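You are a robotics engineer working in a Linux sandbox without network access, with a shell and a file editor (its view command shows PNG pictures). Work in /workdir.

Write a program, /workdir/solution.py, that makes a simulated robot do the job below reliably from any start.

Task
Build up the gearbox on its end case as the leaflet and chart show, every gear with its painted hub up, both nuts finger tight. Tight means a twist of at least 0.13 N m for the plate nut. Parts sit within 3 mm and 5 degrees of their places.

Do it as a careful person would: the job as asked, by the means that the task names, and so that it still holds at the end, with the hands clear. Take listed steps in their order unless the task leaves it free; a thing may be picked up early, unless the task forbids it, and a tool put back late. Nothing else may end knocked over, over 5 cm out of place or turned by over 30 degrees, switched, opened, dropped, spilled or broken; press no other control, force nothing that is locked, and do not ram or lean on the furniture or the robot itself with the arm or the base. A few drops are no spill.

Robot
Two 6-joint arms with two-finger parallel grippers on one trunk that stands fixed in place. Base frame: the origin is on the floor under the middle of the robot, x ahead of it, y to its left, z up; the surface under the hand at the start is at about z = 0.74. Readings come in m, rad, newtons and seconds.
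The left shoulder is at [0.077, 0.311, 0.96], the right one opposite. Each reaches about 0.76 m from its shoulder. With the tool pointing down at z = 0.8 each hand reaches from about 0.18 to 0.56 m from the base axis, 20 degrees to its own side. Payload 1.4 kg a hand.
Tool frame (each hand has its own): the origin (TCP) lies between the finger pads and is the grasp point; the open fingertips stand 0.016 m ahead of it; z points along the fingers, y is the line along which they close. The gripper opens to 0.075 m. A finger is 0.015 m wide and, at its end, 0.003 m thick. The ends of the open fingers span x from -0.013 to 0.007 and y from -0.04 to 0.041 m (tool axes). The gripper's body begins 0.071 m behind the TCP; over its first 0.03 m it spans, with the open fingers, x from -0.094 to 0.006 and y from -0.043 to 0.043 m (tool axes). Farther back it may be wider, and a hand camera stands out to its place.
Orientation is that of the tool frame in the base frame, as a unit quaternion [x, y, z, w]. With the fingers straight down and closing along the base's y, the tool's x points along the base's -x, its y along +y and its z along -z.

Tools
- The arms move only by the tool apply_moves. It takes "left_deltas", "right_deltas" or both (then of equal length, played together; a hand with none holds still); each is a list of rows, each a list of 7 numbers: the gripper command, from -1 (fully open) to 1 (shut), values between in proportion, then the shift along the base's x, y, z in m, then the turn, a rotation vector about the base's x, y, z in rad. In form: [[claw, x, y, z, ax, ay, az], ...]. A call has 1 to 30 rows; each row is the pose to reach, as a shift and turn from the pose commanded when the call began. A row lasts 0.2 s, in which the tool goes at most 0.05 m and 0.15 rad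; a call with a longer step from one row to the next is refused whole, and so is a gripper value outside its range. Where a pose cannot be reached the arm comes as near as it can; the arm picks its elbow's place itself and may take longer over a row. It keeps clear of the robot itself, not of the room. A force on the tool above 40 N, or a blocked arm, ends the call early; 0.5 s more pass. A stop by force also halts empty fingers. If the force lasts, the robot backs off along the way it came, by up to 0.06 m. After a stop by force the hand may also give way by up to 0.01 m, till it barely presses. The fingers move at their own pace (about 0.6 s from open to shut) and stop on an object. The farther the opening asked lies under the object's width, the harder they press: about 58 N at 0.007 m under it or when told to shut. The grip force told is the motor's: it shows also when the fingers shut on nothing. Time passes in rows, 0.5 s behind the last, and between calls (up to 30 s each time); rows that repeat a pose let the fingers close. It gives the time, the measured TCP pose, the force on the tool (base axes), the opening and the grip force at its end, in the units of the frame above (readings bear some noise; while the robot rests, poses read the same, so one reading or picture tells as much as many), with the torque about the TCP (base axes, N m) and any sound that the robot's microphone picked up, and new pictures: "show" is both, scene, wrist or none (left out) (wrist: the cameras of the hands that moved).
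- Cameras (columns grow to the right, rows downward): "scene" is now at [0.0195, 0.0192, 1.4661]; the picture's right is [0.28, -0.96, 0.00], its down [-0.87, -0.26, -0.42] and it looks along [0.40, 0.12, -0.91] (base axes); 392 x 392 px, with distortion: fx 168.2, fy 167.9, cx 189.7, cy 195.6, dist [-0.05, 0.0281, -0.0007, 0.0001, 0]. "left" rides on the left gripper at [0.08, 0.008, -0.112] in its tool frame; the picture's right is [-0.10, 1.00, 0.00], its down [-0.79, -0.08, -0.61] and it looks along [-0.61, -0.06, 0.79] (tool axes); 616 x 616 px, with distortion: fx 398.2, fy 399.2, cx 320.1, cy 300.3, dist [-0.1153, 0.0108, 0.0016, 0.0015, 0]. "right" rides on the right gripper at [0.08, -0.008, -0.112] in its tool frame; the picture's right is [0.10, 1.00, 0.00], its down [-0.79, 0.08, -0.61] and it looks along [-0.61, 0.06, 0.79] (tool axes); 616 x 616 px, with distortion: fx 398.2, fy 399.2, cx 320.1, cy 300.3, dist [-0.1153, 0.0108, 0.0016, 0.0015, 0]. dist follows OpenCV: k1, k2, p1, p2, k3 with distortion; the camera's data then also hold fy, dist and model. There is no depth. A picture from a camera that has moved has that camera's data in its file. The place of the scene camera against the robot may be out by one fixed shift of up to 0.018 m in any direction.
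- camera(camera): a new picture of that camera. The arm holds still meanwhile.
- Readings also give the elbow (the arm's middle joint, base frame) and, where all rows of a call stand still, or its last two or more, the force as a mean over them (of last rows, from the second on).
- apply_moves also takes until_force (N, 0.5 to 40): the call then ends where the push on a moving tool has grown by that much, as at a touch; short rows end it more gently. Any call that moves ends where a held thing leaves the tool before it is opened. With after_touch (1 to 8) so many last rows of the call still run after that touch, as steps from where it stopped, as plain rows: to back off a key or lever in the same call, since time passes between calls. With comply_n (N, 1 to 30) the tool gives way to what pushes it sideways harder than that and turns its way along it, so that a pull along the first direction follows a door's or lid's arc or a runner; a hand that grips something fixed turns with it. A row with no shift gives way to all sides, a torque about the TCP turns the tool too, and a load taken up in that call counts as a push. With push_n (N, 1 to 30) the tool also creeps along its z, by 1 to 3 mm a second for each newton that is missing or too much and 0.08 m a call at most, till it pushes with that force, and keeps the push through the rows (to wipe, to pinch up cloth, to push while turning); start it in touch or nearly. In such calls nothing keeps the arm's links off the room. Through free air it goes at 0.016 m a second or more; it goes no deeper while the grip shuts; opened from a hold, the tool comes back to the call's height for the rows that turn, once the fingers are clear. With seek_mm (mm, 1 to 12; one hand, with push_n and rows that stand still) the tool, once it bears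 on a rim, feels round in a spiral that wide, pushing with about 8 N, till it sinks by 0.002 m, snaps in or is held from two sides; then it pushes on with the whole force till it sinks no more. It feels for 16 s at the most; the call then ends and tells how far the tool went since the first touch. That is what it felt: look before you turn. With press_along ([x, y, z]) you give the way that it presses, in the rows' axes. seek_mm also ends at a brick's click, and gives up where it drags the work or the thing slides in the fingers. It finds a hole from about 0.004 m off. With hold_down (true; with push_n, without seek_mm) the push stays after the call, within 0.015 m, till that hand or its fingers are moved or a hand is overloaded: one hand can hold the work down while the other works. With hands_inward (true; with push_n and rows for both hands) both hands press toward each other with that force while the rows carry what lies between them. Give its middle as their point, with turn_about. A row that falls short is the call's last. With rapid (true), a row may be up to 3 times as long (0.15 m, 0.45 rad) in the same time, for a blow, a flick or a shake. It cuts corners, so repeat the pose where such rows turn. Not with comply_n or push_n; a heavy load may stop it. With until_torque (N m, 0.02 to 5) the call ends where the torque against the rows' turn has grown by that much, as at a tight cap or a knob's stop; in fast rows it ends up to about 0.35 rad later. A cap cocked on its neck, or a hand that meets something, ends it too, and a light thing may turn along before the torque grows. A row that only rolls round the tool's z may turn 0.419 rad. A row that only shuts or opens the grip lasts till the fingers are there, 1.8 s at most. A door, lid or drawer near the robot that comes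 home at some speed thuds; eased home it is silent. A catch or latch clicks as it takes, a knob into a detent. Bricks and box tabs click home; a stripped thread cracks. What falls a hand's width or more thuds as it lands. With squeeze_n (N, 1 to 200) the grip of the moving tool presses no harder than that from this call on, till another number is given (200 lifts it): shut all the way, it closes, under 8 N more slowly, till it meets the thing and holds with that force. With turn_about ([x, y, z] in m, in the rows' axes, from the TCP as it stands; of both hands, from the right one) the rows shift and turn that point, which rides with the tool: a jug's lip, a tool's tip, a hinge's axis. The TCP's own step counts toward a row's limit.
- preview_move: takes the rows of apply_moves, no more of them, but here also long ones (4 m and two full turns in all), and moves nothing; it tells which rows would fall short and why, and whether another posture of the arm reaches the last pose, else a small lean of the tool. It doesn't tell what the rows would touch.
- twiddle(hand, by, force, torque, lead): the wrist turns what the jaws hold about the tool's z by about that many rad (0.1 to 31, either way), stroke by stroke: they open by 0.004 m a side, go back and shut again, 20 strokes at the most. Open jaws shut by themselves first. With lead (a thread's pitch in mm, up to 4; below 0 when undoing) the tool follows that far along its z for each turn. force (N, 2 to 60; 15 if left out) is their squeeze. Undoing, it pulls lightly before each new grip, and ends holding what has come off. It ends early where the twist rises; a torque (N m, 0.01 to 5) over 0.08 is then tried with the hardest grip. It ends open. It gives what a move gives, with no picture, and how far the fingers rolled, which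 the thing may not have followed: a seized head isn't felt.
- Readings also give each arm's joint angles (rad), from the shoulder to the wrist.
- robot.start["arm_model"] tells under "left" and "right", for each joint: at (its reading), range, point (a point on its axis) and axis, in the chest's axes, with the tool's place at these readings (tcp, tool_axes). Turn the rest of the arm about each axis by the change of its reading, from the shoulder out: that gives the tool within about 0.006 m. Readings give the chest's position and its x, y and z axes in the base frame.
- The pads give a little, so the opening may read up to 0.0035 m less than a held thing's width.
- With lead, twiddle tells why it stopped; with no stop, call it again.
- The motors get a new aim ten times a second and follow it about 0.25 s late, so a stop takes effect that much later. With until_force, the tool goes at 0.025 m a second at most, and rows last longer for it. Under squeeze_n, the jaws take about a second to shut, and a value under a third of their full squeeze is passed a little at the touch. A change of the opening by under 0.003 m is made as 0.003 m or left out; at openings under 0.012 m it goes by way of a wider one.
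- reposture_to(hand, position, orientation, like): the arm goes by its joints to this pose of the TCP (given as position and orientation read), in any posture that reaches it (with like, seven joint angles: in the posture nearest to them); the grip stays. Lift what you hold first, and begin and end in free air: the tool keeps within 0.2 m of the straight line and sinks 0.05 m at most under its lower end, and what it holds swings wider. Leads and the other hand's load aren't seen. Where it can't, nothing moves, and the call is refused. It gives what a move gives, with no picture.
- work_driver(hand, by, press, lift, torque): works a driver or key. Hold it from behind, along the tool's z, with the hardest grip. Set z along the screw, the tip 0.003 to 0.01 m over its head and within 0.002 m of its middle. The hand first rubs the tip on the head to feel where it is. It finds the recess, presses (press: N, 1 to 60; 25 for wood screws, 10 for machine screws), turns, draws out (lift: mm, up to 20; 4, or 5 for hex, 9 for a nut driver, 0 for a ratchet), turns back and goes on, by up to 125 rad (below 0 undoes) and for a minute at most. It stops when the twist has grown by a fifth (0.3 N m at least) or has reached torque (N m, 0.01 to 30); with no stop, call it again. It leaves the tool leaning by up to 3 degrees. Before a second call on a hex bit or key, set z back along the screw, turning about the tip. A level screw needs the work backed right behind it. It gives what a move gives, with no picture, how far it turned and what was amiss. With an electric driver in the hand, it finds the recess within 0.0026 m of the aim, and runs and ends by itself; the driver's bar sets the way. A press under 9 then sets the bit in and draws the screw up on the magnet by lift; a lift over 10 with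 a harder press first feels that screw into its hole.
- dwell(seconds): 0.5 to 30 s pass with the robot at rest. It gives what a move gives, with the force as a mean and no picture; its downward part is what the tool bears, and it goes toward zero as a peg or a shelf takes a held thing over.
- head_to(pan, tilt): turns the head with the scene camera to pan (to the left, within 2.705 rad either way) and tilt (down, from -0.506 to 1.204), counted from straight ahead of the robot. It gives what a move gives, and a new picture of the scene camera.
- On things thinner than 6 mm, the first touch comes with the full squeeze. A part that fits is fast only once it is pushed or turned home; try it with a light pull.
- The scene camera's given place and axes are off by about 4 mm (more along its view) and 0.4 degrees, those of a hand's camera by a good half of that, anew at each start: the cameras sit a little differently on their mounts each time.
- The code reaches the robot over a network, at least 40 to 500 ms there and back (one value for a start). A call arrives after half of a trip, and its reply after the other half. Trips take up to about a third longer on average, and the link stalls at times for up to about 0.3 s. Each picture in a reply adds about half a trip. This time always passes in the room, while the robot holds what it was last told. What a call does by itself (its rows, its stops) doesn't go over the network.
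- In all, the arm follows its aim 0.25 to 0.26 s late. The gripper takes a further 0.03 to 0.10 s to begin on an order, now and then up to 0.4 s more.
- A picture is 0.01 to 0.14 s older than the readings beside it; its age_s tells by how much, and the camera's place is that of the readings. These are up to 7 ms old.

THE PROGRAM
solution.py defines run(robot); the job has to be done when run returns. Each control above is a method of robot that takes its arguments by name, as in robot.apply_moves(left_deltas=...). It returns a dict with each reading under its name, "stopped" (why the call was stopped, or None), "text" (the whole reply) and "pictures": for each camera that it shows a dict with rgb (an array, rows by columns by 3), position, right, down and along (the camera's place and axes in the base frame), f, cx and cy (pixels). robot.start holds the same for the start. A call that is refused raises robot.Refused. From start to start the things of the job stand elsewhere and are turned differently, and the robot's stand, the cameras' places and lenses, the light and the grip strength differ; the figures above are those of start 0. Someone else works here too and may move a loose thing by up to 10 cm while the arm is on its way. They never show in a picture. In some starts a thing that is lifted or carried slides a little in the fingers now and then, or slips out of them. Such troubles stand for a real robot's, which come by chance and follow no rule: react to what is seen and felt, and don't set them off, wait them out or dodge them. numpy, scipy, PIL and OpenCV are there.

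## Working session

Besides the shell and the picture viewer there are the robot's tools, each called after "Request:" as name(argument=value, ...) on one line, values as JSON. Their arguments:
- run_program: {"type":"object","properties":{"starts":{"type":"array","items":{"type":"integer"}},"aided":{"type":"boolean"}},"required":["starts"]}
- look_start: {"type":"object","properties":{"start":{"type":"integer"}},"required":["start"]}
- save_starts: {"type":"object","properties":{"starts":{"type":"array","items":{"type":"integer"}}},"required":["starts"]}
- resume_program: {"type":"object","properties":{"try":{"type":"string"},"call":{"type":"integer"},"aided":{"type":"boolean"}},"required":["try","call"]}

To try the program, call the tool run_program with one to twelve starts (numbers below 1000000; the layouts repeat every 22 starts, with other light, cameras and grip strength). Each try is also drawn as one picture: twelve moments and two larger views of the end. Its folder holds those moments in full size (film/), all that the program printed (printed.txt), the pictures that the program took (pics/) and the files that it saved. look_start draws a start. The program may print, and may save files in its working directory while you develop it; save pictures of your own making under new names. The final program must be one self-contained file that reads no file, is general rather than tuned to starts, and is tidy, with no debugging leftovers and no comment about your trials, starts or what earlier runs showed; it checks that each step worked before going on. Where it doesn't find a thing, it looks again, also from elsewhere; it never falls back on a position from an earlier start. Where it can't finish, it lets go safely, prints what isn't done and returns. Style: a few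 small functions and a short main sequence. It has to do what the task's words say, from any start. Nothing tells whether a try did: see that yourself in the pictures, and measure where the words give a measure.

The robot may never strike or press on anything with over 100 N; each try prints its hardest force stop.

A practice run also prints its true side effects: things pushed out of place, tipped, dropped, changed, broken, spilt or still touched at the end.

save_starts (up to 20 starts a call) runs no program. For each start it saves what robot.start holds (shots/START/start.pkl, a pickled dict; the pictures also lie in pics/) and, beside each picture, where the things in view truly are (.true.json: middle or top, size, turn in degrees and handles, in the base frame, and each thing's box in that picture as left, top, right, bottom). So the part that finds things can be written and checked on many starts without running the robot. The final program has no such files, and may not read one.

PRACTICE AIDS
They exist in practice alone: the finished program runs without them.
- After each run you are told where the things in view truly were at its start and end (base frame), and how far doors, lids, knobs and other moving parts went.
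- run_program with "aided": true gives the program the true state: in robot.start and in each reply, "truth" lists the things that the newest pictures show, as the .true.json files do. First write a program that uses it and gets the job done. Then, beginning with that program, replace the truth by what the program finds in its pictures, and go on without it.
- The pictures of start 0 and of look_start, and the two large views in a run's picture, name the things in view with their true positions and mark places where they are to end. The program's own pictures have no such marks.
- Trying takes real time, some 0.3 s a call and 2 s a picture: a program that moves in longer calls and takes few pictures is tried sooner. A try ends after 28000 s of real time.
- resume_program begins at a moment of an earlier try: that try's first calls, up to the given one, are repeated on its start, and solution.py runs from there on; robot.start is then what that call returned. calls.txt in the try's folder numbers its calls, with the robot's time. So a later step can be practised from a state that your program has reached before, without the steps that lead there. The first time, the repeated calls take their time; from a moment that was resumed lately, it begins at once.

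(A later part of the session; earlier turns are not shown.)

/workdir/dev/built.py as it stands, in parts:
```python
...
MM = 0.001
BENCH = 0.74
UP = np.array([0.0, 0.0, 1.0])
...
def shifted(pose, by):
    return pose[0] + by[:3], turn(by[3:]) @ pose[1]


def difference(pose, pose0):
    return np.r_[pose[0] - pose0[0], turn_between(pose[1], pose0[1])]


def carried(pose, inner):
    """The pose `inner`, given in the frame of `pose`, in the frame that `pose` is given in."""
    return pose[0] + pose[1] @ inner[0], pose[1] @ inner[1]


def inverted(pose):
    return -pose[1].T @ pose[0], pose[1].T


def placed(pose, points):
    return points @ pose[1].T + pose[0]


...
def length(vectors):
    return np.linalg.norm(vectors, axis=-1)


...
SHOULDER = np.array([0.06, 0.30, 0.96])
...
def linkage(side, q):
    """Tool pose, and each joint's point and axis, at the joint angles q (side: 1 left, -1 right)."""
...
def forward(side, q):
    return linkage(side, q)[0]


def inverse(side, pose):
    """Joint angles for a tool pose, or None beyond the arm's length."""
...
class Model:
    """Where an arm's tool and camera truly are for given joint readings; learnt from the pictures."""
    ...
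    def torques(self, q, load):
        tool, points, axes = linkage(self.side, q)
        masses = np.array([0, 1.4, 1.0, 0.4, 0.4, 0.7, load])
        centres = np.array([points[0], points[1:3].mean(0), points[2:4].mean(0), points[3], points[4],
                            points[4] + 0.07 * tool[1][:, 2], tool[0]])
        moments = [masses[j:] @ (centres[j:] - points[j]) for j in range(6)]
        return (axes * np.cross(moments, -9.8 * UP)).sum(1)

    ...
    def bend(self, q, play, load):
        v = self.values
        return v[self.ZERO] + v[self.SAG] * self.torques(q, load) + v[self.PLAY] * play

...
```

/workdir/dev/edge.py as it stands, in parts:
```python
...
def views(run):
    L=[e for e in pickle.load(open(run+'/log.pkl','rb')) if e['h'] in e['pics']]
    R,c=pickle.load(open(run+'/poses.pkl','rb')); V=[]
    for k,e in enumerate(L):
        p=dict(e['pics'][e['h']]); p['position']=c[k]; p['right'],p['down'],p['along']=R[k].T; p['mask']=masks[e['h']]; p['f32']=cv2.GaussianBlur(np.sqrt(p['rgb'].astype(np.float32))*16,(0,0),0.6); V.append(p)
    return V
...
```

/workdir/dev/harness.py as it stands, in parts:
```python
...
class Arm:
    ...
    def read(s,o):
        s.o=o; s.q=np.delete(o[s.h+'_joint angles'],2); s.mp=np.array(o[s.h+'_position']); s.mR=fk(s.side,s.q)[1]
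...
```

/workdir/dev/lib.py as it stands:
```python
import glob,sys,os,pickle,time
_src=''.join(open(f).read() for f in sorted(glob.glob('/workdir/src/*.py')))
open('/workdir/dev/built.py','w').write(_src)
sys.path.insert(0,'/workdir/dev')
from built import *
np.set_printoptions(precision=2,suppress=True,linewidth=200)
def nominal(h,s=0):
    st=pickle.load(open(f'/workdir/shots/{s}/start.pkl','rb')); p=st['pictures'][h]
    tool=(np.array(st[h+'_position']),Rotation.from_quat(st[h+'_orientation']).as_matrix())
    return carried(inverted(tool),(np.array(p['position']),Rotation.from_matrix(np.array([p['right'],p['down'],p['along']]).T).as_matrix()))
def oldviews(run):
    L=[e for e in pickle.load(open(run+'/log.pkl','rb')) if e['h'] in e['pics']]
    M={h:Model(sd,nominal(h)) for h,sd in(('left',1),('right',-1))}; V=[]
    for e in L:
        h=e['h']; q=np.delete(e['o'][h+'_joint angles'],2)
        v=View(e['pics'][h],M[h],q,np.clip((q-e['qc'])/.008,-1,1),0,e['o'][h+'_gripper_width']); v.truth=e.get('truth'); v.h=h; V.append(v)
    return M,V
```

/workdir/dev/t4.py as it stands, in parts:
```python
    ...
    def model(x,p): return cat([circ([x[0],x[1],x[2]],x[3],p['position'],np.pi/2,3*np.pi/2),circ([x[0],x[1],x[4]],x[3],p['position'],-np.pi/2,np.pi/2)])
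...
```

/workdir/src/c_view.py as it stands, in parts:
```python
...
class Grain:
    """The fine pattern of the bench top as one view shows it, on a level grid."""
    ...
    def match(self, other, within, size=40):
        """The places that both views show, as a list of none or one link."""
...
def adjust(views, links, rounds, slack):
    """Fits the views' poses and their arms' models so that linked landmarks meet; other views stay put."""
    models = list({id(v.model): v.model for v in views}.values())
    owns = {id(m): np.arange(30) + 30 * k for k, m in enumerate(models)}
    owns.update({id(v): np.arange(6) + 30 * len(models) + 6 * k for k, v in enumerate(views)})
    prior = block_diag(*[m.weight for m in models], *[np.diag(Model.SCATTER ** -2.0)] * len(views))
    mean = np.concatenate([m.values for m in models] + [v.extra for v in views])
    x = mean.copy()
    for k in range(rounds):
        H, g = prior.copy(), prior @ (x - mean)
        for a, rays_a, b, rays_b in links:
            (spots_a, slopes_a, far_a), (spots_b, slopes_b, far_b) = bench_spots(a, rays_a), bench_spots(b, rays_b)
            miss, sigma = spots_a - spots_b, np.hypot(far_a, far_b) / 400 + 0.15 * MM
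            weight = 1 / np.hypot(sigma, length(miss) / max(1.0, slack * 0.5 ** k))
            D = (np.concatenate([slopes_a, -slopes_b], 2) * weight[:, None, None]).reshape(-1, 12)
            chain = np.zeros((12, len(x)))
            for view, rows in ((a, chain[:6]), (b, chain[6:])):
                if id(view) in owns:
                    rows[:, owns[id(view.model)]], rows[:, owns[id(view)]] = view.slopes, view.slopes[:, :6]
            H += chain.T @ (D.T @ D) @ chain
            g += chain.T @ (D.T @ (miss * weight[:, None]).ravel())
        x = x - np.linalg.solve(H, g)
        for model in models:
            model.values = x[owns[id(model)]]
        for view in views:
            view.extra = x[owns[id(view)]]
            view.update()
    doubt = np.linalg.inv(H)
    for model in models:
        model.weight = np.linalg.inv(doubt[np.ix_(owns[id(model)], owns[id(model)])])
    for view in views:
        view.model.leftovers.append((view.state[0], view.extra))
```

View /workdir/pics/m.png

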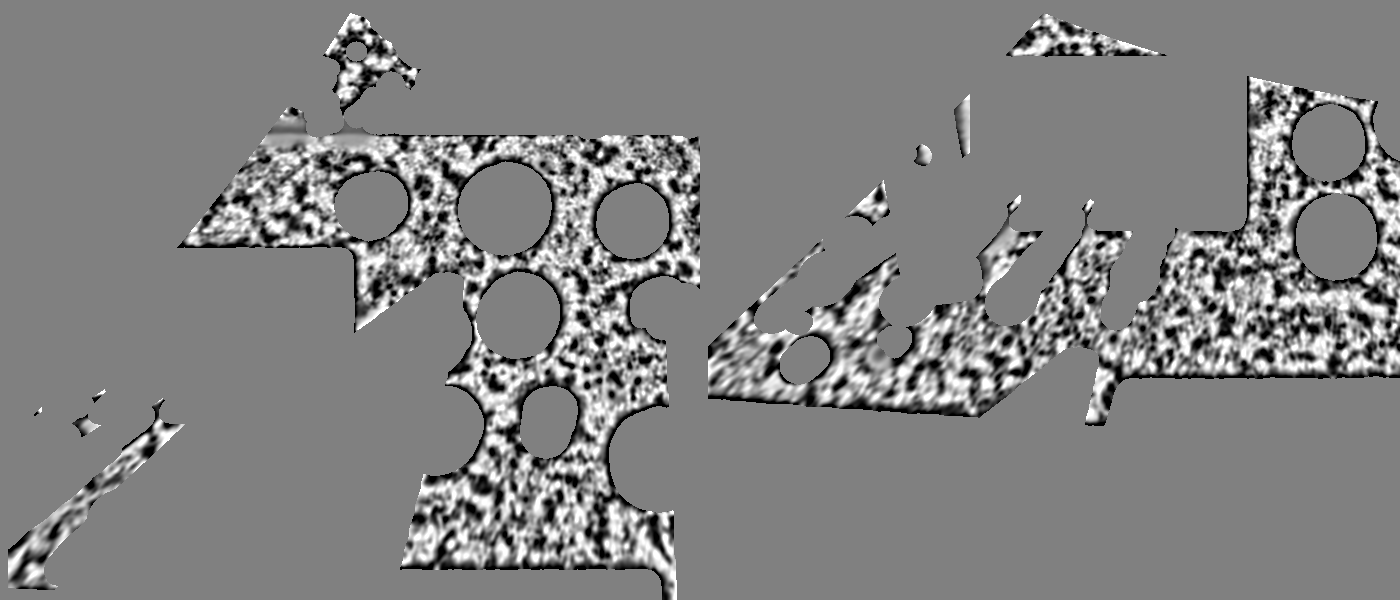

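```bash
cd /workdir && python - <<'E'
s=open('src/c_view.py').read()
s=s.replace("""            miss, sigma = spots_a - spots_b, np.hypot(far_a, far_b) / 400 + 0.15 * MM
            weight = 1 / np.hypot(sigma, length(miss) / max(1.0, slack * 0.5 ** k))
            D = (np.concatenate([slopes_a, -slopes_b], 2) * weight[:, None, None]).reshape(-1, 12)
""","""            miss, sigma = spots_a - spots_b, np.hypot(far_a, far_b) / 500 + 0.3 * MM
            weight = 1 / np.hypot(sigma, length(miss) / max(1.0, slack * 0.5 ** k))
            D = np.concatenate([slopes_a, -slopes_b], 2)
            # Misses count in proportion to the cameras' height, or the whole map would shrink.
            D[:, :, [2, 8]] -= miss[:, :, None] / (a.pose[0][2] + b.pose[0][2] - 2 * BENCH)
            D = (D * weight[:, None, None]).reshape(-1, 12)
""")
open('src/c_view.py','w').write(s)
E
cat > dev/t10.py <<'E'
from lib import *
Model.SCATTER=np.array([2,2,2,6,8,6])*1e-3
for run in sys.argv[1:]:
    M,V=oldviews(run); t=time.time()
    for cell,within in((.002,.06),(.0012,.006)):
        G=[Grain(v,cell) for v in V]; t1=time.time()
        links=[l for i,v in enumerate(G) for w in G[:i] for l in v.match(w,within)]
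        for m in M.values(): m.weight=np.diag(m.DOUBT**-2.); m.leftovers=[]
        adjust(V,links,10,within/.001)
    for h,m in M.items():
        print(h,*[m.values[s]*1e3 for s in (m.ZERO,m.SAG,m.PLAY,m.BASE,m.PALM,m.MOUNT)],'\n  extra rms',np.array([v.extra for v in V if v.model is m]).std(0)*1e3)
        for v in sorted([v for v in V if v.model is m],key=lambda v:m.torques(v.state[0],0)[4]):
            print('   q',v.state[0],'tau',m.torques(v.state[0],0)[1:],'play',v.state[1],'tot',(m.bend(*v.state)+v.extra-m.values[:6])*1e3,sum(len(l[1]) for l in links if v in (l[0],l[2])))
E
python dev/t10.py runs/008_start{19,1} runs/004_start0 2>&1 | cut -c1-200
```

```text
left [ 28.95   5.96  -6.85 -58.41  22.83 -23.56] [ 0.   -0.6  -0.54 -1.36 -0.76 -0.  ] [ 1.8  -0.5   1.15  0.15 -0.14  0.01] [-1.85 -3.29 -2.57] [-0.03 -0.77 -0.  ] [-0.06 -1.73 -0.    0.34 -0.41  1.6
  extra rms [0.82 0.93 0.71 2.57 6.93 1.99]
   q [0.3  0.2  1.61 1.15 1.94 1.04] tau [ 6.8   5.18  0.23 -0.17  0.  ] play [-0.81  1.   -1.    1.   -1.   -1.  ] tot [-1.36 -4.95 -4.   -2.1   4.63 -2.98] 451
   q [-0.55  0.4   1.49  1.15  1.62  0.75] tau [ 8.28  5.06  0.13 -0.02 -0.  ] play [-0.7 -1.  -1.  -1.  -1.  -1. ] tot [ 0.16 -3.33 -3.33 -0.34 -9.64  2.46] 285
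   q [0.49 0.11 1.62 1.32 1.59 0.31] tau [ 5.97  5.05  0.12 -0.01 -0.  ] play [-0.6   0.7  -0.78 -1.   -1.   -0.89] tot [-0.29 -3.6  -5.11 -2.84  7.64 -0.94] 804
   q [0.06 0.12 1.55 1.04 1.58 0.04] tau [ 6.43  5.42  0.53 -0.01  0.  ] play [-0.58  1.   -1.    1.   -1.   -1.  ] tot [-2.36 -5.43 -4.48 -0.1  -0.86 -1.79] 600
   q [-0.63  0.22  1.49  1.38  1.53 -0.62] tau [6.79 4.99 0.08 0.02 0.  ] play [ 0.59 -1.    0.83  1.    1.    1.  ] tot [ 0.88 -3.38 -0.82  2.11 -8.8   0.89] 438
   q [ 0.44  0.33  1.38  1.02  1.5  -0.16] tau [8.1  5.43 0.51 0.03 0.  ] play [ 1.   -1.    1.    1.    1.    0.98] tot [ 2.2  -5.33 -2.73 -0.74 11.24 -2.58] 894
   q [-0.58  0.34  1.36  1.04  1.45 -0.29] tau [ 8.16  5.41  0.49  0.05 -0.  ] play [-0.94 -1.    1.    1.    1.   -1.  ] tot [-2.43 -4.46 -1.63  3.91 -5.15  2.96] 325
   q [ 0.28  0.32  1.53  1.27  1.41 -1.46] tau [7.54 4.97 0.03 0.08 0.  ] play [ 0.71  1.   -1.   -1.    1.    1.  ] tot [ 2.23 -6.22 -3.82 -1.23  6.81 -0.27] 650
   q [-0.1  -0.48  2.36  0.71  1.33 -0.37] tau [ 1.75  5.6   0.66  0.1  -0.  ] play [ 1.  1. -1.  1.  1.  1.] tot [ 1.33 -1.01 -3.79 -5.58 -0.11  2.08] 496
   q [-0.45  0.4   1.49  1.21  1.06 -1.46] tau [ 8.18  4.97  0.05  0.23 -0.  ] play [-1.    1.    0.19 -1.    1.    1.  ] tot [-2.55 -3.6  -1.8   2.52 -5.7  -0.15] 461
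right [-14.47   4.85  -1.41  -2.59  27.74 -16.43] [ 0.    0.03  1.    3.09 -0.05  0.  ] [3.94 0.97 0.36 1.44 3.37 0.21] [1.85 3.29 0.92] [ 0.7   0.64 -1.27] [ 1.58  1.45 -2.86  1.61 -0.61 -1.42] 
  extra rms [1.46 1.78 0.95 2.4  5.86 3.04]
   q [0.6  0.37 1.4  1.17 1.93 0.97] tau [ 8.17  5.2   0.26 -0.16 -0.  ] play [ 0.75  1.   -1.    1.   -1.   -1.  ] tot [ 3.75  2.62  5.29  1.1  -2.21 -1.59] 763
   q [ 0.73 -0.2   2.19  0.57  1.71  0.19] tau [ 3.95  5.57  0.7  -0.05 -0.  ] play [-0.81  1.   -1.    1.    1.    1.  ] tot [-4.82  2.11  6.55  3.29  5.64 -5.77] 834
   q [0.46 0.35 1.27 1.09 1.68 0.25] tau [ 8.19  5.39  0.54 -0.05  0.  ] play [-0.24 -1.    1.   -1.   -1.   -1.  ] tot [-2.22 -2.74  6.    2.39 -1.59 -1.54] 768
   q [0.15 0.24 1.7  1.13 1.64 1.19] tau [ 6.99  4.99  0.09 -0.03  0.  ] play [-0.84 -1.   -1.   -0.99 -1.   -1.  ] tot [-2.68 -2.95  2.63 -4.39 -9.46  0.  ] 421
   q [0.77 0.37 1.27 1.4  1.62 0.41] tau [ 7.98  5.01  0.14 -0.02  0.  ] play [-0.39 -1.   -1.   -0.82  1.   -1.  ] tot [-0.67  2.05  4.74  0.97  9.05  0.87] 957
   q [0.7  0.55 1.04 1.13 1.62 0.09] tau [ 9.66  5.34  0.52 -0.02  0.  ] play [ 0.31 -1.    0.23  1.    1.    1.  ] tot [ 4.12  0.36  6.8   7.76  5.66 -3.05] 581
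   q [0.01 0.17 1.57 0.99 1.57 0.02] tau [6.85 5.44 0.51 0.   0.  ] play [ 1.   -0.82  0.77  1.   -0.6   1.  ] tot [  4.52  -2.05   5.09   4.31 -10.12   5.54] 581
   q [ 0.07 -0.04  1.78  1.3   1.57  0.06] tau [4.69 5.06 0.12 0.   0.  ] play [-0.26 -1.    1.   -1.   -1.   -1.  ] tot [ -3.27   0.46   5.6   -4.6  -10.61   0.49] 785
   q [ 0.65  0.48  1.31  1.3   1.42 -1.26] tau [ 8.85  5.    0.06  0.07 -0.  ] play [ 1.  1. -1. -1.  1.  1.] tot [ 2.75  1.82  4.59 -2.4  14.95  3.61] 668
   q [ 0.03  0.24  1.7   1.03  1.1  -1.14] tau [ 7.1   5.1   0.21  0.21 -0.  ] play [0.72 1.   0.29 1.   1.   1.  ] tot [ 3.25 -1.43  4.37  1.52  0.73  1.19] 784
left [ -6.03   4.33 -10.24  32.51 -34.34 -84.13] [0.   0.12 0.76 0.85 0.08 0.  ] [3.84 1.11 0.8  0.77 0.99 2.35] [ 0.06 -0.74 -3.26] [ 0.83 -0.06 -1.41] [ 1.86 -0.14 -3.17  0.91 -3.9   0.74] 
  extra rms [1.11 1.06 0.86 2.19 8.12 2.62]
   q [0.3  0.2  1.62 1.13 1.94 1.04] tau [ 6.79  5.19  0.24 -0.17  0.  ] play [-0.81  1.   -1.    0.76 -1.   -1.  ] tot [-3.33  3.76  3.98  0.6  -0.55 -5.55] 472
   q [-0.55  0.4   1.49  1.15  1.62  0.75] tau [ 8.3   5.06  0.13 -0.02  0.  ] play [-1.   -1.   -1.   -0.93 -1.   -1.  ] tot [ -2.93  -0.36   2.12   1.4  -12.84  -3.21] 286
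   q [0.49 0.12 1.6  1.32 1.59 0.3 ] tau [ 6.07  5.04  0.12 -0.01  0.  ] play [-0.73  1.   -1.   -0.64 -1.   -1.  ] tot [-1.82  3.78  3.51 -3.92  6.78 -2.25] 727
   q [0.05 0.12 1.56 1.04 1.58 0.04] tau [ 6.43  5.42  0.52 -0.01 -0.  ] play [-0.83  1.   -0.69  1.   -1.   -1.  ] tot [-2.98  0.15  3.93  2.58 -2.9  -5.93] 529
   q [-0.64  0.2   1.51  1.35  1.53 -0.62] tau [ 6.66  5.02  0.1   0.02 -0.  ] play [-0.03 -1.    1.   -1.    1.    1.  ] tot [ 0.81 -0.01  5.1  -2.46 -8.63  2.1 ] 501
   q [ 0.44  0.32  1.38  1.02  1.5  -0.15] tau [ 8.06  5.43  0.51  0.03 -0.  ] play [ 1. -1.  1.  1.  1.  1.] tot [ 4.06 -0.43  5.34  1.8  12.37  0.13] 748
   q [-0.58  0.34  1.35  1.05  1.45 -0.3 ] tau [ 8.19  5.41  0.5   0.05 -0.  ] play [-0.94 -1.    1.    1.    1.   -1.  ] tot [-6.05 -0.1   4.45  5.34 -7.16 -2.18] 447
   q [ 0.28  0.32  1.53  1.28  1.41 -1.46] tau [7.53 4.96 0.02 0.08 0.  ] play [ 0.71  1.   -1.   -1.    1.    1.  ] tot [ 4.03  1.86  1.48 -0.57 12.64  7.73] 386
   q [-0.1  -0.48  2.36  0.71  1.33 -0.37] tau [1.8  5.59 0.66 0.1  0.  ] play [ 1.  1. -1.  1.  1.  1.] tot [ 3.21  0.76  4.69 -1.59  4.62  5.69] 499
   q [-0.45  0.4   1.49  1.21  1.07 -1.46] tau [8.21 4.98 0.05 0.23 0.  ] play [-1.    1.   -0.43 -1.    1.    1.  ] tot [-5.14  1.33  2.43 -0.12 -3.2   2.25] 446
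right [ -4.7    2.28 -11.52  32.83 -12.52   1.65] [ 0.    0.4   0.79  3.84 -0.04 -0.  ] [4.18 1.17 0.48 1.15 2.79 1.54] [-0.06  0.74 -4.21] [-0.37 -0.15 -0.5 ] [-0.83 -0.33 -1.13 -0.09 -1.92  0.39] 
  extra rms [1.37 2.13 1.51 2.72 4.83 2.57]
   q [0.6  0.37 1.4  1.16 1.93 0.97] tau [ 8.18  5.2   0.26 -0.16  0.  ] play [ 0.75  1.   -1.    1.   -1.   -1.  ] tot [ 3.68  5.07  3.73  2.09 -3.47 -3.16] 606
   q [ 0.73 -0.19  2.19  0.56  1.7   0.19] tau [ 3.97  5.56  0.7  -0.05  0.  ] play [-0.56  1.   -1.    1.    1.    1.  ] tot [-5.48  4.86  5.25  5.98  4.66 -2.36] 649
   q [0.46 0.35 1.26 1.09 1.68 0.25] tau [ 8.19  5.38  0.54 -0.05  0.  ] play [-0.49 -1.    1.   -1.   -1.   -1.  ] tot [-0.56  1.3   3.89  4.87 -1.81 -4.32] 673
   q [0.15 0.25 1.71 1.12 1.64 1.19] tau [ 7.01  4.98  0.08 -0.04  0.  ] play [-0.96 -1.   -1.   -1.   -1.   -1.  ] tot [-5.55 -1.76  1.53 -0.48 -7.63 -3.62] 481
   q [0.77 0.37 1.26 1.4  1.61 0.41] tau [ 7.98  5.01  0.15 -0.02  0.  ] play [-0.39 -1.   -1.   -0.57  0.94 -1.  ] tot [-0.19  5.89  4.06 -1.82  8.1   0.33] 873
   q [0.71 0.53 1.06 1.12 1.62 0.09] tau [ 9.57  5.36  0.53 -0.02  0.  ] play [ 1.   -1.    1.    1.    0.92  1.  ] tot [4.47 3.94 7.76 4.7  7.33 0.74] 605
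   q [0.01 0.17 1.58 0.97 1.57 0.01] tau [6.84 5.45 0.52 0.   0.  ] play [ 0.62 -1.    1.    1.   -0.22  1.  ] tot [ 3.6  -0.3   4.38  3.79 -7.72  3.  ] 600
   q [ 0.07 -0.04  1.78  1.31  1.57  0.06] tau [4.68 5.05 0.11 0.   0.  ] play [-0.76 -1.    1.   -0.79 -1.   -1.  ] tot [-2.94  1.1   5.08 -7.37 -8.72 -1.37] 609
   q [ 0.65  0.48  1.31  1.3   1.41 -1.26] tau [ 8.84  5.    0.06  0.07 -0.  ] play [ 1.  1. -1. -1.  1.  1.] tot [ 4.64  5.03  3.5  -0.78 10.53  5.47] 249
   q [ 0.03  0.24  1.71  1.02  1.1  -1.13] tau [ 7.1   5.1   0.21  0.22 -0.  ] play [0.97 1.   0.79 1.   1.   1.  ] tot [3.17 1.21 1.89 2.36 0.15 5.33] 544
left [-12.78   1.86  -4.09 -20.72 -61.01  18.01] [ 0.   -0.03  1.87  5.71 -1.65  0.  ] [2.82 0.46 0.28 0.9  1.5  1.17] [0.15 5.11 0.94] [ 0.18  0.32 -0.71] [ 0.4   0.71 -1.59  1.66 -4.57 -0.65] 
  extra rms [1.69 1.22 0.92 1.58 7.41 2.83]
   q [ 0.46 -0.11  2.65 -0.01  1.85  0.36] tau [ 3.52  4.43  0.73 -0.11 -0.  ] play [-1.  1. -1.  1. -1. -1.] tot [-3.34  0.18  8.86  5.02  7.25 -5.31] 26
   q [ 0.38 -0.1   2.28  0.24  1.83  0.27] tau [ 4.58  5.45  0.83 -0.09  0.  ] play [ 0.41  1.   -1.    1.   -0.91 -0.38] tot [-2.72  1.99  8.02  5.31  2.9  -7.14] 541
   q [0.26 0.34 1.61 0.79 1.68 0.26] tau [ 8.18  5.39  0.49 -0.05 -0.  ] play [-0.78  1.   -1.    1.   -0.67  1.  ] tot [-0.66 -0.36 10.1   4.62  3.19 -0.1 ] 963
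   q [-0.44  0.95  0.97  1.36  1.63 -0.41] tau [11.49  4.75 -0.17 -0.03 -0.  ] play [-0.58 -1.    0.46 -1.   -1.    1.  ] tot [-3.07 -0.5   7.78 -4.57 -7.72  1.  ] 478
   q [0.21 0.81 0.74 1.22 1.63 0.19] tau [11.26  5.24  0.46 -0.03  0.  ] play [-0.22 -1.    1.   -1.   -0.92 -1.  ] tot [-1.09 -0.61 10.34  1.57  3.08 -2.97] 515
   q [0.2  0.94 0.62 1.31 1.62 0.21] tau [11.8   5.13  0.34 -0.02 -0.  ] play [ 0.31 -1.    1.   -1.   -0.58  1.  ] tot [ 1.72 -0.29 10.34  2.05  2.59 -1.29] 680
   q [-0.66  0.78  1.57  1.02  1.6  -0.15] tau [ 9.76  3.93 -0.3  -0.01  0.  ] play [ 0.45 -1.    1.   -1.   -1.   -1.  ] tot [  3.33  -0.76   7.76  -4.62 -15.07  -3.56] 146
   q [0.2  0.77 1.4  0.46 1.59 0.03] tau [11.01  5.25  0.63 -0.01  0.  ] play [ 1.    0.69 -1.    1.    1.    1.  ] tot [ 2.37 -0.59 10.06  7.28  9.01 -3.31] 340
   q [0.18 0.5  1.43 1.22 1.58 0.19] tau [ 8.87  4.9  -0.01 -0.01 -0.  ] play [ 0.77 -1.    1.    0.4   1.    1.  ] tot [ 2.15 -1.48 10.18  0.43  7.42  2.16] 831
   q [0.32 0.21 1.71 1.22 1.58 0.32] tau [ 6.63  4.92  0.01 -0.01 -0.  ] play [ 0.96 -1.    1.   -0.63  1.    1.  ] tot [ 3.96 -0.75  9.82 -2.12  9.74  2.77] 1048
   q [-0.45  0.8   1.45  0.89  1.58 -0.43] tau [10.39  4.47 -0.   -0.01 -0.  ] play [ 0.17 -1.    1.    1.    1.    1.  ] tot [-2.   -1.18  6.88  3.67 -2.3   3.34] 310
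   q [0.02 0.5  1.44 1.21 1.58 0.04] tau [ 8.83  4.89 -0.01 -0.01  0.  ] play [-0.17  0.87 -1.    1.    1.    1.  ] tot [-0.36 -1.91  7.91  1.19  4.52  0.33] 834
   q [-0.58  0.71  1.36  1.05  1.58  0.8 ] tau [10.2   4.8   0.02 -0.01 -0.  ] play [ 0.46 -1.    1.   -1.    1.   -1.  ] tot [  3.1   -0.37   9.31  -1.87 -10.08   0.66] 416
   q [-0.62  0.55  1.9   0.72  1.58 -0.61] tau [ 8.25  3.94 -0.03 -0.01 -0.  ] play [ 0.78  1.   -1.    1.    1.    1.  ] tot [ 1.62 -0.04  6.63  2.26 -6.32  3.66] 80
   q [-0.46  0.58  1.38  1.19  1.58  0.22] tau [ 9.42  4.88 -0.01 -0.    0.  ] play [ 0.96 -1.    1.    1.    1.   -1.  ] tot [ 2.1  -2.18  9.06  0.95 -8.46 -1.09] 740
   q [0.31 0.22 1.78 1.13 1.58 0.31] tau [ 6.66  4.87  0.01 -0.   -0.  ] play [ 0.71 -1.    1.   -1.    1.    0.34] tot [ 4.18  0.35 10.5  -1.93  9.48  0.57] 891
   q [0.23 0.66 1.   1.41 1.58 0.22] tau [10.05  4.98  0.1  -0.    0.  ] play [ 0.4 -1.   1.   1.  -1.  -1. ] tot [ 2.53 -0.64  9.8   1.8   4.26 -0.76] 1102
   q [-0.44  0.4   1.46  1.29  1.58 -0.45] tau [ 8.16  4.92 -0.02 -0.   -0.  ] play [-0.83 -1.    1.    0.31  0.9  -1.  ] tot [-4.89 -2.25  8.76  1.52 -3.81 -1.59] 804
   q [-0.35  0.53  1.49  1.14  1.58 -1.02] tau [ 9.02  4.8  -0.03 -0.    0.  ] play [-1.    1.   -1.    0.88  0.9   1.  ] tot [-3.67 -1.13  8.68 -0.21 -1.91  1.02] 759
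   q [0.16 0.69 1.   1.47 1.58 1.01] tau [10.16  4.88 -0.03 -0.   -0.  ] play [ 0.68  1.   -1.    1.    0.9  -1.  ] tot [ 0.74  1.52  8.48 -0.78  2.71 -3.46] 855
   q [ 0.31  0.72  0.91  1.49  1.58 -0.72] tau [10.32  4.89  0.03 -0.    0.  ] play [-0.53 -1.   -0.78 -1.    0.9   1.  ] tot [ 0.27  0.76 10.45 -1.51 12.45  4.25] 1183
   q [ 0.36  0.53  1.26  1.37  1.58 -1.37] tau [ 9.08  4.91 -0.03 -0.    0.  ] play [-0.81  1.   -1.    1.    0.65  1.  ] tot [ 0.36  2.79  9.88 -1.48 15.4   5.6 ] 747
   q [0.45 0.67 1.16 1.31 1.57 0.44] tau [10.07  4.96  0.01 -0.   -0.  ] play [ 0.08 -1.   -0.23  0.32  0.4  -1.  ] tot [ 0.7   2.84  9.61 -1.29 11.28  0.19] 1032
   q [-0.48  0.2   1.53  1.4   1.57 -0.47] tau [ 6.61  4.93  0.    0.   -0.  ] play [ 0.37  1.   -0.83 -1.   -0.22  1.  ] tot [-3.02 -0.31  9.57 -1.74 -6.94 -3.18] 959
   q [ 0.    0.65  1.02  1.46  1.56 -0.01] tau [9.94 4.91 0.01 0.   0.  ] play [ 0.38 -1.    1.   -0.31 -1.   -0.88] tot [ 2.14 -1.09  7.92 -1.07 -0.14 -0.81] 1097
   q [-0.79  1.22  0.63  0.84  1.52 -0.1 ] tau [13.27  5.51  0.56  0.02 -0.  ] play [ 0.64 -1.    1.   -1.   -1.   -0.93] tot [  2.22  -0.67  10.83   6.76 -11.05   4.74] 71
   q [-0.43  0.54  1.56  0.53  1.51 -0.08] tau [9.62 5.36 0.62 0.02 0.  ] play [ 0.7 -1.   1.   1.  -1.  -1. ] tot [ 1.26 -2.94 12.51  3.9  -9.66  1.62] 449
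   q [-0.35  1.11  0.93  0.69  1.51 -0.15] tau [12.75  5.32  0.5   0.03 -0.  ] play [ 0.74 -0.64  1.   -1.    1.    1.  ] tot [ 3.59 -0.95 10.13  2.01 -2.57  4.65] 136
   q [-0.35  0.61  1.11  1.26  1.51 -0.34] tau [9.89 5.13 0.2  0.03 0.  ] play [ 0.52  1.   -0.04 -1.   -0.3   1.  ] tot [ 0.81 -0.06  8.6   2.82 -4.93 -1.6 ] 949
   q [-0.41  0.47  1.66  0.72  1.45 -0.4 ] tau [8.85 5.06 0.37 0.06 0.  ] play [ 0.83  1.   -1.    1.    1.   -1.  ] tot [ 1.47 -0.01  9.82  2.99 -3.28 -1.33] 650
   q [-0.57  0.48  2.14  0.02  1.27 -0.48] tau [7.86 4.   0.6  0.12 0.  ] play [ 0.91  1.   -1.    1.    1.    0.92] tot [ 4.72  1.04  6.48  4.08 -3.31  4.81] 94
right [ -9.2   -9.26  -2.5  -19.   -36.27  72.43] [ 0.    0.95  1.54  6.54  0.45 -0.  ] [ 3.26  0.66  0.19  0.75  1.19 -0.05] [-0.15 -5.11 -0.43] [-0.04 -0.52 -0.58] [-0.1  -1.17 -1.31 -2.13 -0.89  1.
  extra rms [1.99 0.99 0.83 1.56 1.92 2.58]
   q [1.   0.99 0.67 0.92 1.96 0.52] tau [12.47  5.55  0.66 -0.16  0.  ] play [-0.65  1.    1.   -1.   -1.   -1.  ] tot [-2.14 13.99  9.64  6.34 -2.42 -2.58] 380
   q [ 0.79  0.62  2.02 -0.12  1.83  0.35] tau [ 8.88  4.06  0.73 -0.1   0.  ] play [-0.91  1.   -0.94  1.   -1.    0.53] tot [-3.55  8.86  6.31  6.38 -0.61 -0.39] 23
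   q [ 0.35  0.25  2.65 -0.4   1.78  0.27] tau [ 5.06  3.03  0.75 -0.08 -0.  ] play [-1.  1. -1.  1. -1. -1.] tot [-2.76  5.22  4.14  6.27 -4.58 -3.98] 40
   q [ 0.67  0.53  2.13 -0.07  1.75  0.27] tau [ 8.12  3.94  0.67 -0.07 -0.  ] play [-0.67  1.   -1.    1.   -1.    0.03] tot [-4.47  8.55  6.86  6.04  0.16 -2.41] 87
   q [0.39 0.46 1.68 0.71 1.69 0.39] tau [ 8.72  5.06  0.37 -0.06 -0.  ] play [-0.43  1.   -1.    1.   -1.    1.  ] tot [-2.61  8.36  7.25  2.71 -4.66  1.73] 812
   q [0.6  0.3  1.54 1.12 1.61 0.26] tau [ 7.62  5.17  0.23 -0.02  0.  ] play [ 0.4  -1.    1.   -1.   -0.49  1.  ] tot [-3.38  7.52  9.05 -0.5  -3.28  2.56] 1254
   q [0.86 0.96 0.49 1.21 1.61 0.08] tau [12.02  5.22  0.59 -0.01 -0.  ] play [-1.   -0.12 -1.    0.88 -0.01  1.  ] tot [ 0.83 12.22  7.52  3.13  2.85 -0.44] 1025
   q [0.94 0.95 0.61 0.95 1.61 0.07] tau [12.3   5.54  0.75 -0.01 -0.  ] play [-0.03 -1.   -1.    1.   -0.1   1.  ] tot [ 0.54 11.19  9.74  6.03  0.27 -3.5 ] 706
   q [0.99 1.05 0.54 0.79 1.6  0.04] tau [12.89  5.71  0.89 -0.01  0.  ] play [-0.06 -0.25 -1.    1.    0.49  1.  ] tot [-0.32 12.97  9.07  6.86  1.2  -4.69] 393
   q [0.5  0.33 2.32 0.48 1.58 0.49] tau [ 5.99  3.32  0.01 -0.01  0.  ] play [-0.78 -1.    1.   -0.93  1.   -1.  ] tot [-2.92  7.24  5.72 -2.96  2.42  1.3 ] 77
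   q [0.24 0.55 1.95 0.63 1.58 0.25] tau [ 8.15  3.82  0.01 -0.01 -0.  ] play [-0.41 -1.    1.   -0.6   1.    0.84] tot [-0.61  5.74  5.23  0.31 -0.28  4.34] 170
   q [0.69 1.04 1.03 1.05 1.58 0.33] tau [11.93  4.8   0.02 -0.    0.  ] play [-0.56 -1.    1.   -1.    1.   -1.  ] tot [-4.5   9.55  7.51  0.39  4.27  0.34] 295
   q [0.38 0.02 1.73 1.39 1.58 0.36] tau [ 5.08  4.94  0.01 -0.   -0.  ] play [ 0.49  1.   -1.   -0.54  0.9  -1.  ] tot [ 3.98  5.97  8.27 -1.51 -0.8   2.42] 1018
   q [0.32 0.53 1.5  1.14 1.57 1.  ] tau [ 8.97  4.79 -0.03 -0.   -0.  ] play [ 0.52  1.   -1.    1.    0.4  -1.  ] tot [ 3.96  8.47  7.73  0.21 -1.09  1.37] 747
   q [ 0.44  0.56  1.41  1.18  1.57 -0.24] tau [ 9.3   4.87 -0.01 -0.    0.  ] play [-0.89 -1.    1.    0.72  0.28  1.  ] tot [-2.48  6.68  7.66  0.63  1.15  3.38] 855
   q [0.41 0.38 1.48 1.28 1.57 0.4 ] tau [ 8.03  4.93 -0.01 -0.    0.  ] play [-0.52 -1.    1.    0.56  0.28 -1.  ] tot [-3.03  6.73  7.07 -0.77 -0.3   2.68] 1010
   q [ 0.71  0.44  1.43  0.74  1.56 -0.01] tau [9.13 5.58 0.64 0.   0.  ] play [ 0.03  1.   -1.   -1.   -1.   -1.  ] tot [ 3.72 10.47  6.3   5.08  1.51 -1.63] 1046
   q [0.6  0.88 1.35 0.92 1.56 0.27] tau [10.88  4.5  -0.01  0.01  0.  ] play [-0.24 -1.    1.    1.   -1.    1.  ] tot [-3.23  8.75  6.21  2.03 -2.38 -2.11] 272
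   q [ 0.48  0.61  1.52  0.99  1.56 -0.9 ] tau [ 9.46  4.7   0.02  0.01 -0.  ] play [-0.77 -1.    1.   -1.   -1.    1.  ] tot [-2.82  8.07  6.86 -1.79 -2.68  2.03] 606
   q [0.39 0.67 1.52 1.12 1.52 0.36] tau [ 9.49  4.38 -0.21  0.02 -0.  ] play [ 0.74  1.   -1.   -0.28  1.   -1.  ] tot [ 3.2   9.29  5.64 -5.97  2.1   2.09] 498
   q [ 0.21  0.45  1.71  0.47  1.51 -0.11] tau [ 8.9   5.27  0.63  0.02 -0.  ] play [ 0.18  1.   -1.    1.    1.    1.  ] tot [0.44 7.62 7.25 7.13 2.03 1.5 ] 658
   q [ 0.87  0.88  0.8   0.81  1.26 -0.41] tau [12.03  5.66  0.76  0.12  0.  ] play [ 0.42 -1.    1.   -1.    1.    1.  ] tot [ 2.07 11.74  9.79  4.69  3.71 -3.08] 718
```

```bash
cd /workdir && cat > src/b_model.py <<'E'
def twists(points, axes, at):
    """Shift of the point `at` and turn, per radian about each axis."""
    return np.r_[np.cross(axes, at - points).T, axes.T]


class Model:
    """Where an arm's tool and camera truly are for given joint readings; learnt from the pictures."""

    ZERO, SAG, PLAY, BASE, MOUNT, PALM = (slice(a, a + 6) for a in range(0, 36, 6))
    DOUBT = np.r_[25, 10, 10, 50, 50, 50, 0.1, 1, 1, 6, 6, 0.1, 3, 1, 1, 2, 3, 2,
                  4, 4, 4, 12, 12, 0.1, [1.5] * 3, [4] * 3, [1] * 3, [3] * 3] * MM
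    SCATTER = np.array([1.0, 1.0, 1.2, 2.5, 2.5, 2.5]) * MM

    def __init__(self, side, nominal_mount):
        self.side, self.nominal_mount, self.shoulder = side, nominal_mount, SHOULDER * [1, side, 1]
        self.values = np.zeros(36)
        self.doubt()

    def doubt(self):
        self.weight, self.leftovers = np.diag(self.DOUBT ** -2.0), []

    def mount(self):
        return shifted(self.nominal_mount, self.values[self.MOUNT])

    def ends(self):
        """How the arm's foot and its palm sit, against the drawing."""
        foot = carried(shifted((self.shoulder, np.eye(3)), self.values[self.BASE]), (-self.shoulder, np.eye(3)))
        return foot, shifted((np.zeros(3), np.eye(3)), self.values[self.PALM])

    def torques(self, q, load):
        tool, points, axes = linkage(self.side, q)
        masses = np.array([0, 1.4, 1.0, 0.4, 0.4, 0.7, load])
        centres = np.array([points[0], points[1:3].mean(0), points[2:4].mean(0), points[3], points[4],
                            points[4] + 0.07 * tool[1][:, 2], tool[0]])
        moments = [masses[j:] @ (centres[j:] - points[j]) for j in range(6)]
        return (axes * np.cross(moments, -9.8 * UP)).sum(1)

    def leftover(self, q):
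        """What the model left unexplained in the latest pictures taken near this posture."""
        total, left = np.zeros(6), 1.0
        for seen, extra in reversed(self.leftovers[-60:]):
            share = left * 0.8 * np.exp(-np.sum((q - seen) ** 2) / 0.25)
            total, left = total + share * extra, left - share
        return total

    def bend(self, q, play, load):
        v = self.values
        return v[self.ZERO] + v[self.SAG] * self.torques(q, load) + v[self.PLAY] * play

    def tool(self, q, play=0, load=0):
        foot, palm = self.ends()
        return carried(carried(foot, forward(self.side, q + self.bend(q, play, load) + self.leftover(q))), palm)

    def readings_for(self, pose, load=0):
        """The joint readings at which the tool truly has this pose, or None beyond the arm's length."""
        foot, palm = self.ends()
        true = inverse(self.side, carried(carried(inverted(foot), pose), inverted(palm)))
        if true is not None:
            q = true - self.values[self.ZERO]
            return true - self.bend(q, 0, load) - self.leftover(q)

    def camera(self, q, play, load, extra):
        """The camera's pose, and how it moves with each of the model's values."""
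        foot, palm = self.ends()
        tool, points, axes = linkage(self.side, q + self.bend(q, play, load) + extra)
        tool, shifts = carried(carried(foot, tool), palm), np.eye(6)[:, :3]
        pose = carried(tool, self.mount())
        joints = twists(placed(foot, points), axes @ foot[1].T, pose[0])
        rigid = [np.c_[shifts @ R, twists(pivot, R.T, pose[0])]
                 for pivot, R in ((self.shoulder, np.eye(3)), (pose[0], tool[1]), tool)]
        return pose, np.hstack([joints, joints * self.torques(q, load), joints * play] + rigid)


E
python - <<'E'
s=open('/workdir/src/c_view.py').read()
s=s.replace("np.arange(30) + 30 * k","np.arange(36) + 36 * k").replace("30 * len(models)","36 * len(models)")
s=s.replace("""    mean = np.concatenate([m.values for m in models] + [v.extra for v in views])
    x = mean.copy()
""","""    x = np.concatenate([m.values for m in models] + [v.extra for v in views])
    mean = np.concatenate([m.mean for m in models] + [np.zeros(6)] * len(views))
""")
s=s.replace("""        model.weight = np.linalg.inv(doubt[np.ix_(owns[id(model)], owns[id(model)])])""","""        model.mean, model.weight = model.values, np.linalg.inv(doubt[np.ix_(owns[id(model)], owns[id(model)])])""")
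open('/workdir/src/c_view.py','w').write(s)
s=open('/workdir/src/b_model.py').read()
s=s.replace("self.weight, self.leftovers = np.diag(self.DOUBT ** -2.0), []","self.mean, self.weight, self.leftovers = np.zeros(36), np.diag(self.DOUBT ** -2.0), []")
open('/workdir/src/b_model.py','w').write(s)
E
cat > dev/t10.py <<'E'
from lib import *
#Model.SCATTER=np.array([2,2,2,6,8,6])*1e-3
for run in sys.argv[1:]:
    M,V=oldviews(run); t=time.time()
    for cell,within in((.002,.06),(.0012,.006)):
        G=[Grain(v,cell) for v in V]; t1=time.time()
        links=[l for i,v in enumerate(G) for w in G[:i] for l in v.match(w,within)]
        for m in M.values(): m.doubt()
        adjust(V,links,10,within/.001)
    for h,m in M.items():
        print(h,*[(m.values[s]*1e3).round(1) for s in (m.ZERO,m.SAG,m.PLAY,m.BASE,m.MOUNT,m.PALM)],'\n  extra rms',np.array([v.extra for v in V if v.model is m]).std(0)*1e3,'tcp',np.array([difference(v.tool(),carried(carried(m.ends()[0],forward(m.side,v.state[0]+m.bend(*v.state))),m.ends()[1])) for v in V if v.model is m]).std(0)*1e3)
    pickle.dump((M,V),open(run+'/views.pkl','wb'))
E
python dev/t10.py runs/008_start{19,1,8,13} runs/004_start0 2>&1
```

```text
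left [ 28.2  10.6  -4.9 -56.3  26.8 -25.5] [ 0.   0.3 -0.3  0.2  0.4 -0. ] [2.2 0.2 0.5 0.5 1.8 0.7] [ -1.9  -2.7  -2.9  -4.1 -19.   -0. ] [ 0.  -1.8 -0.2  1.6 -0.4  1.8] [ 0.  -0.8 -0.1  0.1 -0.2  0.4] 
  extra rms [0.2  0.29 0.24 0.87 0.66 0.4 ] tcp [0.25 0.14 0.14 0.62 1.02 0.48]
right [-16.   12.8   7.9  -4.5  21.5 -14.8] [ 0.   0.5  0.5  5.6  2.1 -0. ] [4.2 0.9 0.7 1.5 2.2 1. ] [  1.9   2.7   0.6   0.7 -22.9  -0. ] [ 2.1  1.4 -3.4 -0.1  2.8 -1.4] [ 0.9  0.6 -1.5  0.7  1.7 -0.3] 
  extra rms [0.82 0.59 0.39 0.74 1.29 1.37] tcp [0.37 0.35 0.29 0.84 1.29 2.17]
left [ -8.9  11.9  -3.6  35.7 -36.2 -85.7] [ 0.   0.6 -0.1  3.8  3.6  0. ] [3.5 1.1 0.1 1.4 3.6 3.4] [  0.1   0.8  -4.1   2.4 -19.7   0. ] [ 1.9 -0.1 -3.8  1.1 -2.2  0.8] [ 0.9 -0.1 -1.7  0.4 -0.9  0.3] 
  extra rms [0.49 0.51 0.33 1.   1.18 1.38] tcp [0.3  0.17 0.26 0.83 1.47 1.66]
right [ -5.4  12.8   0.9  24.4 -23.4   3.3] [ 0.   0.1  0.2  7.8  0.8 -0. ] [4.4 0.9 0.9 0.9 3.6 3.2] [ -0.1  -0.8  -2.   -6.6 -16.5  -0. ] [-0.5 -0.5 -1.9 -0.2 -0.8  0.5] [-0.2 -0.2 -0.8 -0.3  0.4  0.1] 
  extra rms [0.48 0.39 0.4  1.07 0.73 1.03] tcp [0.22 0.27 0.21 0.68 1.02 1.31]
left [  7.3  -4.2   1.2  30.2  44.6 -16.6] [ 0.   0.6  0.   1.5  1.9 -0. ] [2.1 0.9 0.4 0.8 1.7 0.8] [  0.1  -0.4  -6.7  -3.  -10.9  -0. ] [ 0.3  0.2 -1.7 -1.5  0.7 -0.1] [ 0.1  0.1 -0.8 -0.8  0.8  0. ] 
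  extra rms [1.11 0.37 0.37 0.88 0.85 1.04] tcp [0.22 0.4  0.2  0.95 0.99 1.72]
right [ 8.4  4.   6.1  4.3 -1.9 38.5] [ 0.   0.7  0.1  3.7 -0.1 -0. ] [3.9 1.3 0.6 1.4 2.5 1. ] [ -0.1   0.4  -2.7  -4.1 -15.2   0. ] [-3.2 -0.4  0.2  1.4 -1.5  0.8] [-1.4 -0.2  0.1  0.6  0.5  0.2] 
  extra rms [0.63 0.35 0.3  0.68 0.51 1.21] tcp [0.24 0.19 0.17 0.52 0.91 1.6 ]
left [ 28.9   7.4  -4.1 -23.2  -7.1  -9.2] [ 0.   0.4  0.1  3.7  1.  -0. ] [ 3.3 -0.1  0.1  0.6  1.4  1.3] [ -2.   -0.2  -1.    0.2 -13.6  -0. ] [-0.1 -0.8 -1.3 -2.3 -0.3  0.7] [-0.1 -0.3 -0.6 -1.7  0.3  0.2] 
  extra rms [0.48 0.16 0.32 0.77 0.57 0.43] tcp [0.16 0.26 0.13 0.71 0.87 0.71]
right [-18.4  -1.6   3.   69.8  50.1  63.6] [0.  0.7 0.2 5.8 0.6 0. ] [3.6 1.4 0.4 1.  2.4 1.1] [ 2.   0.2 -3.3  2.5 -5.5 -0. ] [-0.4 -0.9  0.6  0.2  0.6  1.2] [-0.2 -0.4  0.3 -0.3  0.3  0.4] 
  extra rms [0.74 0.4  0.3  1.1  1.61 1.23] tcp [0.28 0.39 0.23 1.42 1.32 1.67]
left [-13.8  14.    3.4 -22.7 -62.6  17.9] [ 0.   0.6  0.7  7.4  0.  -0. ] [2.9 0.7 0.2 1.3 2.  1.2] [  0.2   5.6   0.4   4.7 -22.    0. ] [ 0.8  0.7 -1.8  1.2 -0.6 -0.7] [ 0.3  0.3 -0.8  1.  -0.1 -0.2] 
  extra rms [0.87 0.48 0.44 0.95 0.93 1.02] tcp [0.32 0.41 0.25 0.89 1.18 1.52]
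right [ -9.4  -2.1   2.7 -20.3 -43.5  73.5] [ 0.   0.6  0.8  8.1  0.8 -0. ] [2.6 0.9 0.5 0.7 2.2 0.7] [ -0.2  -5.6  -0.9  -1.8 -10.1  -0. ] [ 0.  -1.2 -1.4 -0.3  0.1  1.6] [ 0.  -0.6 -0.6 -0.7  0.5  0.5] 
  extra rms [1.26 0.33 0.4  1.18 0.94 1.06] tcp [0.37 0.48 0.22 1.11 1.18 1.99]
```

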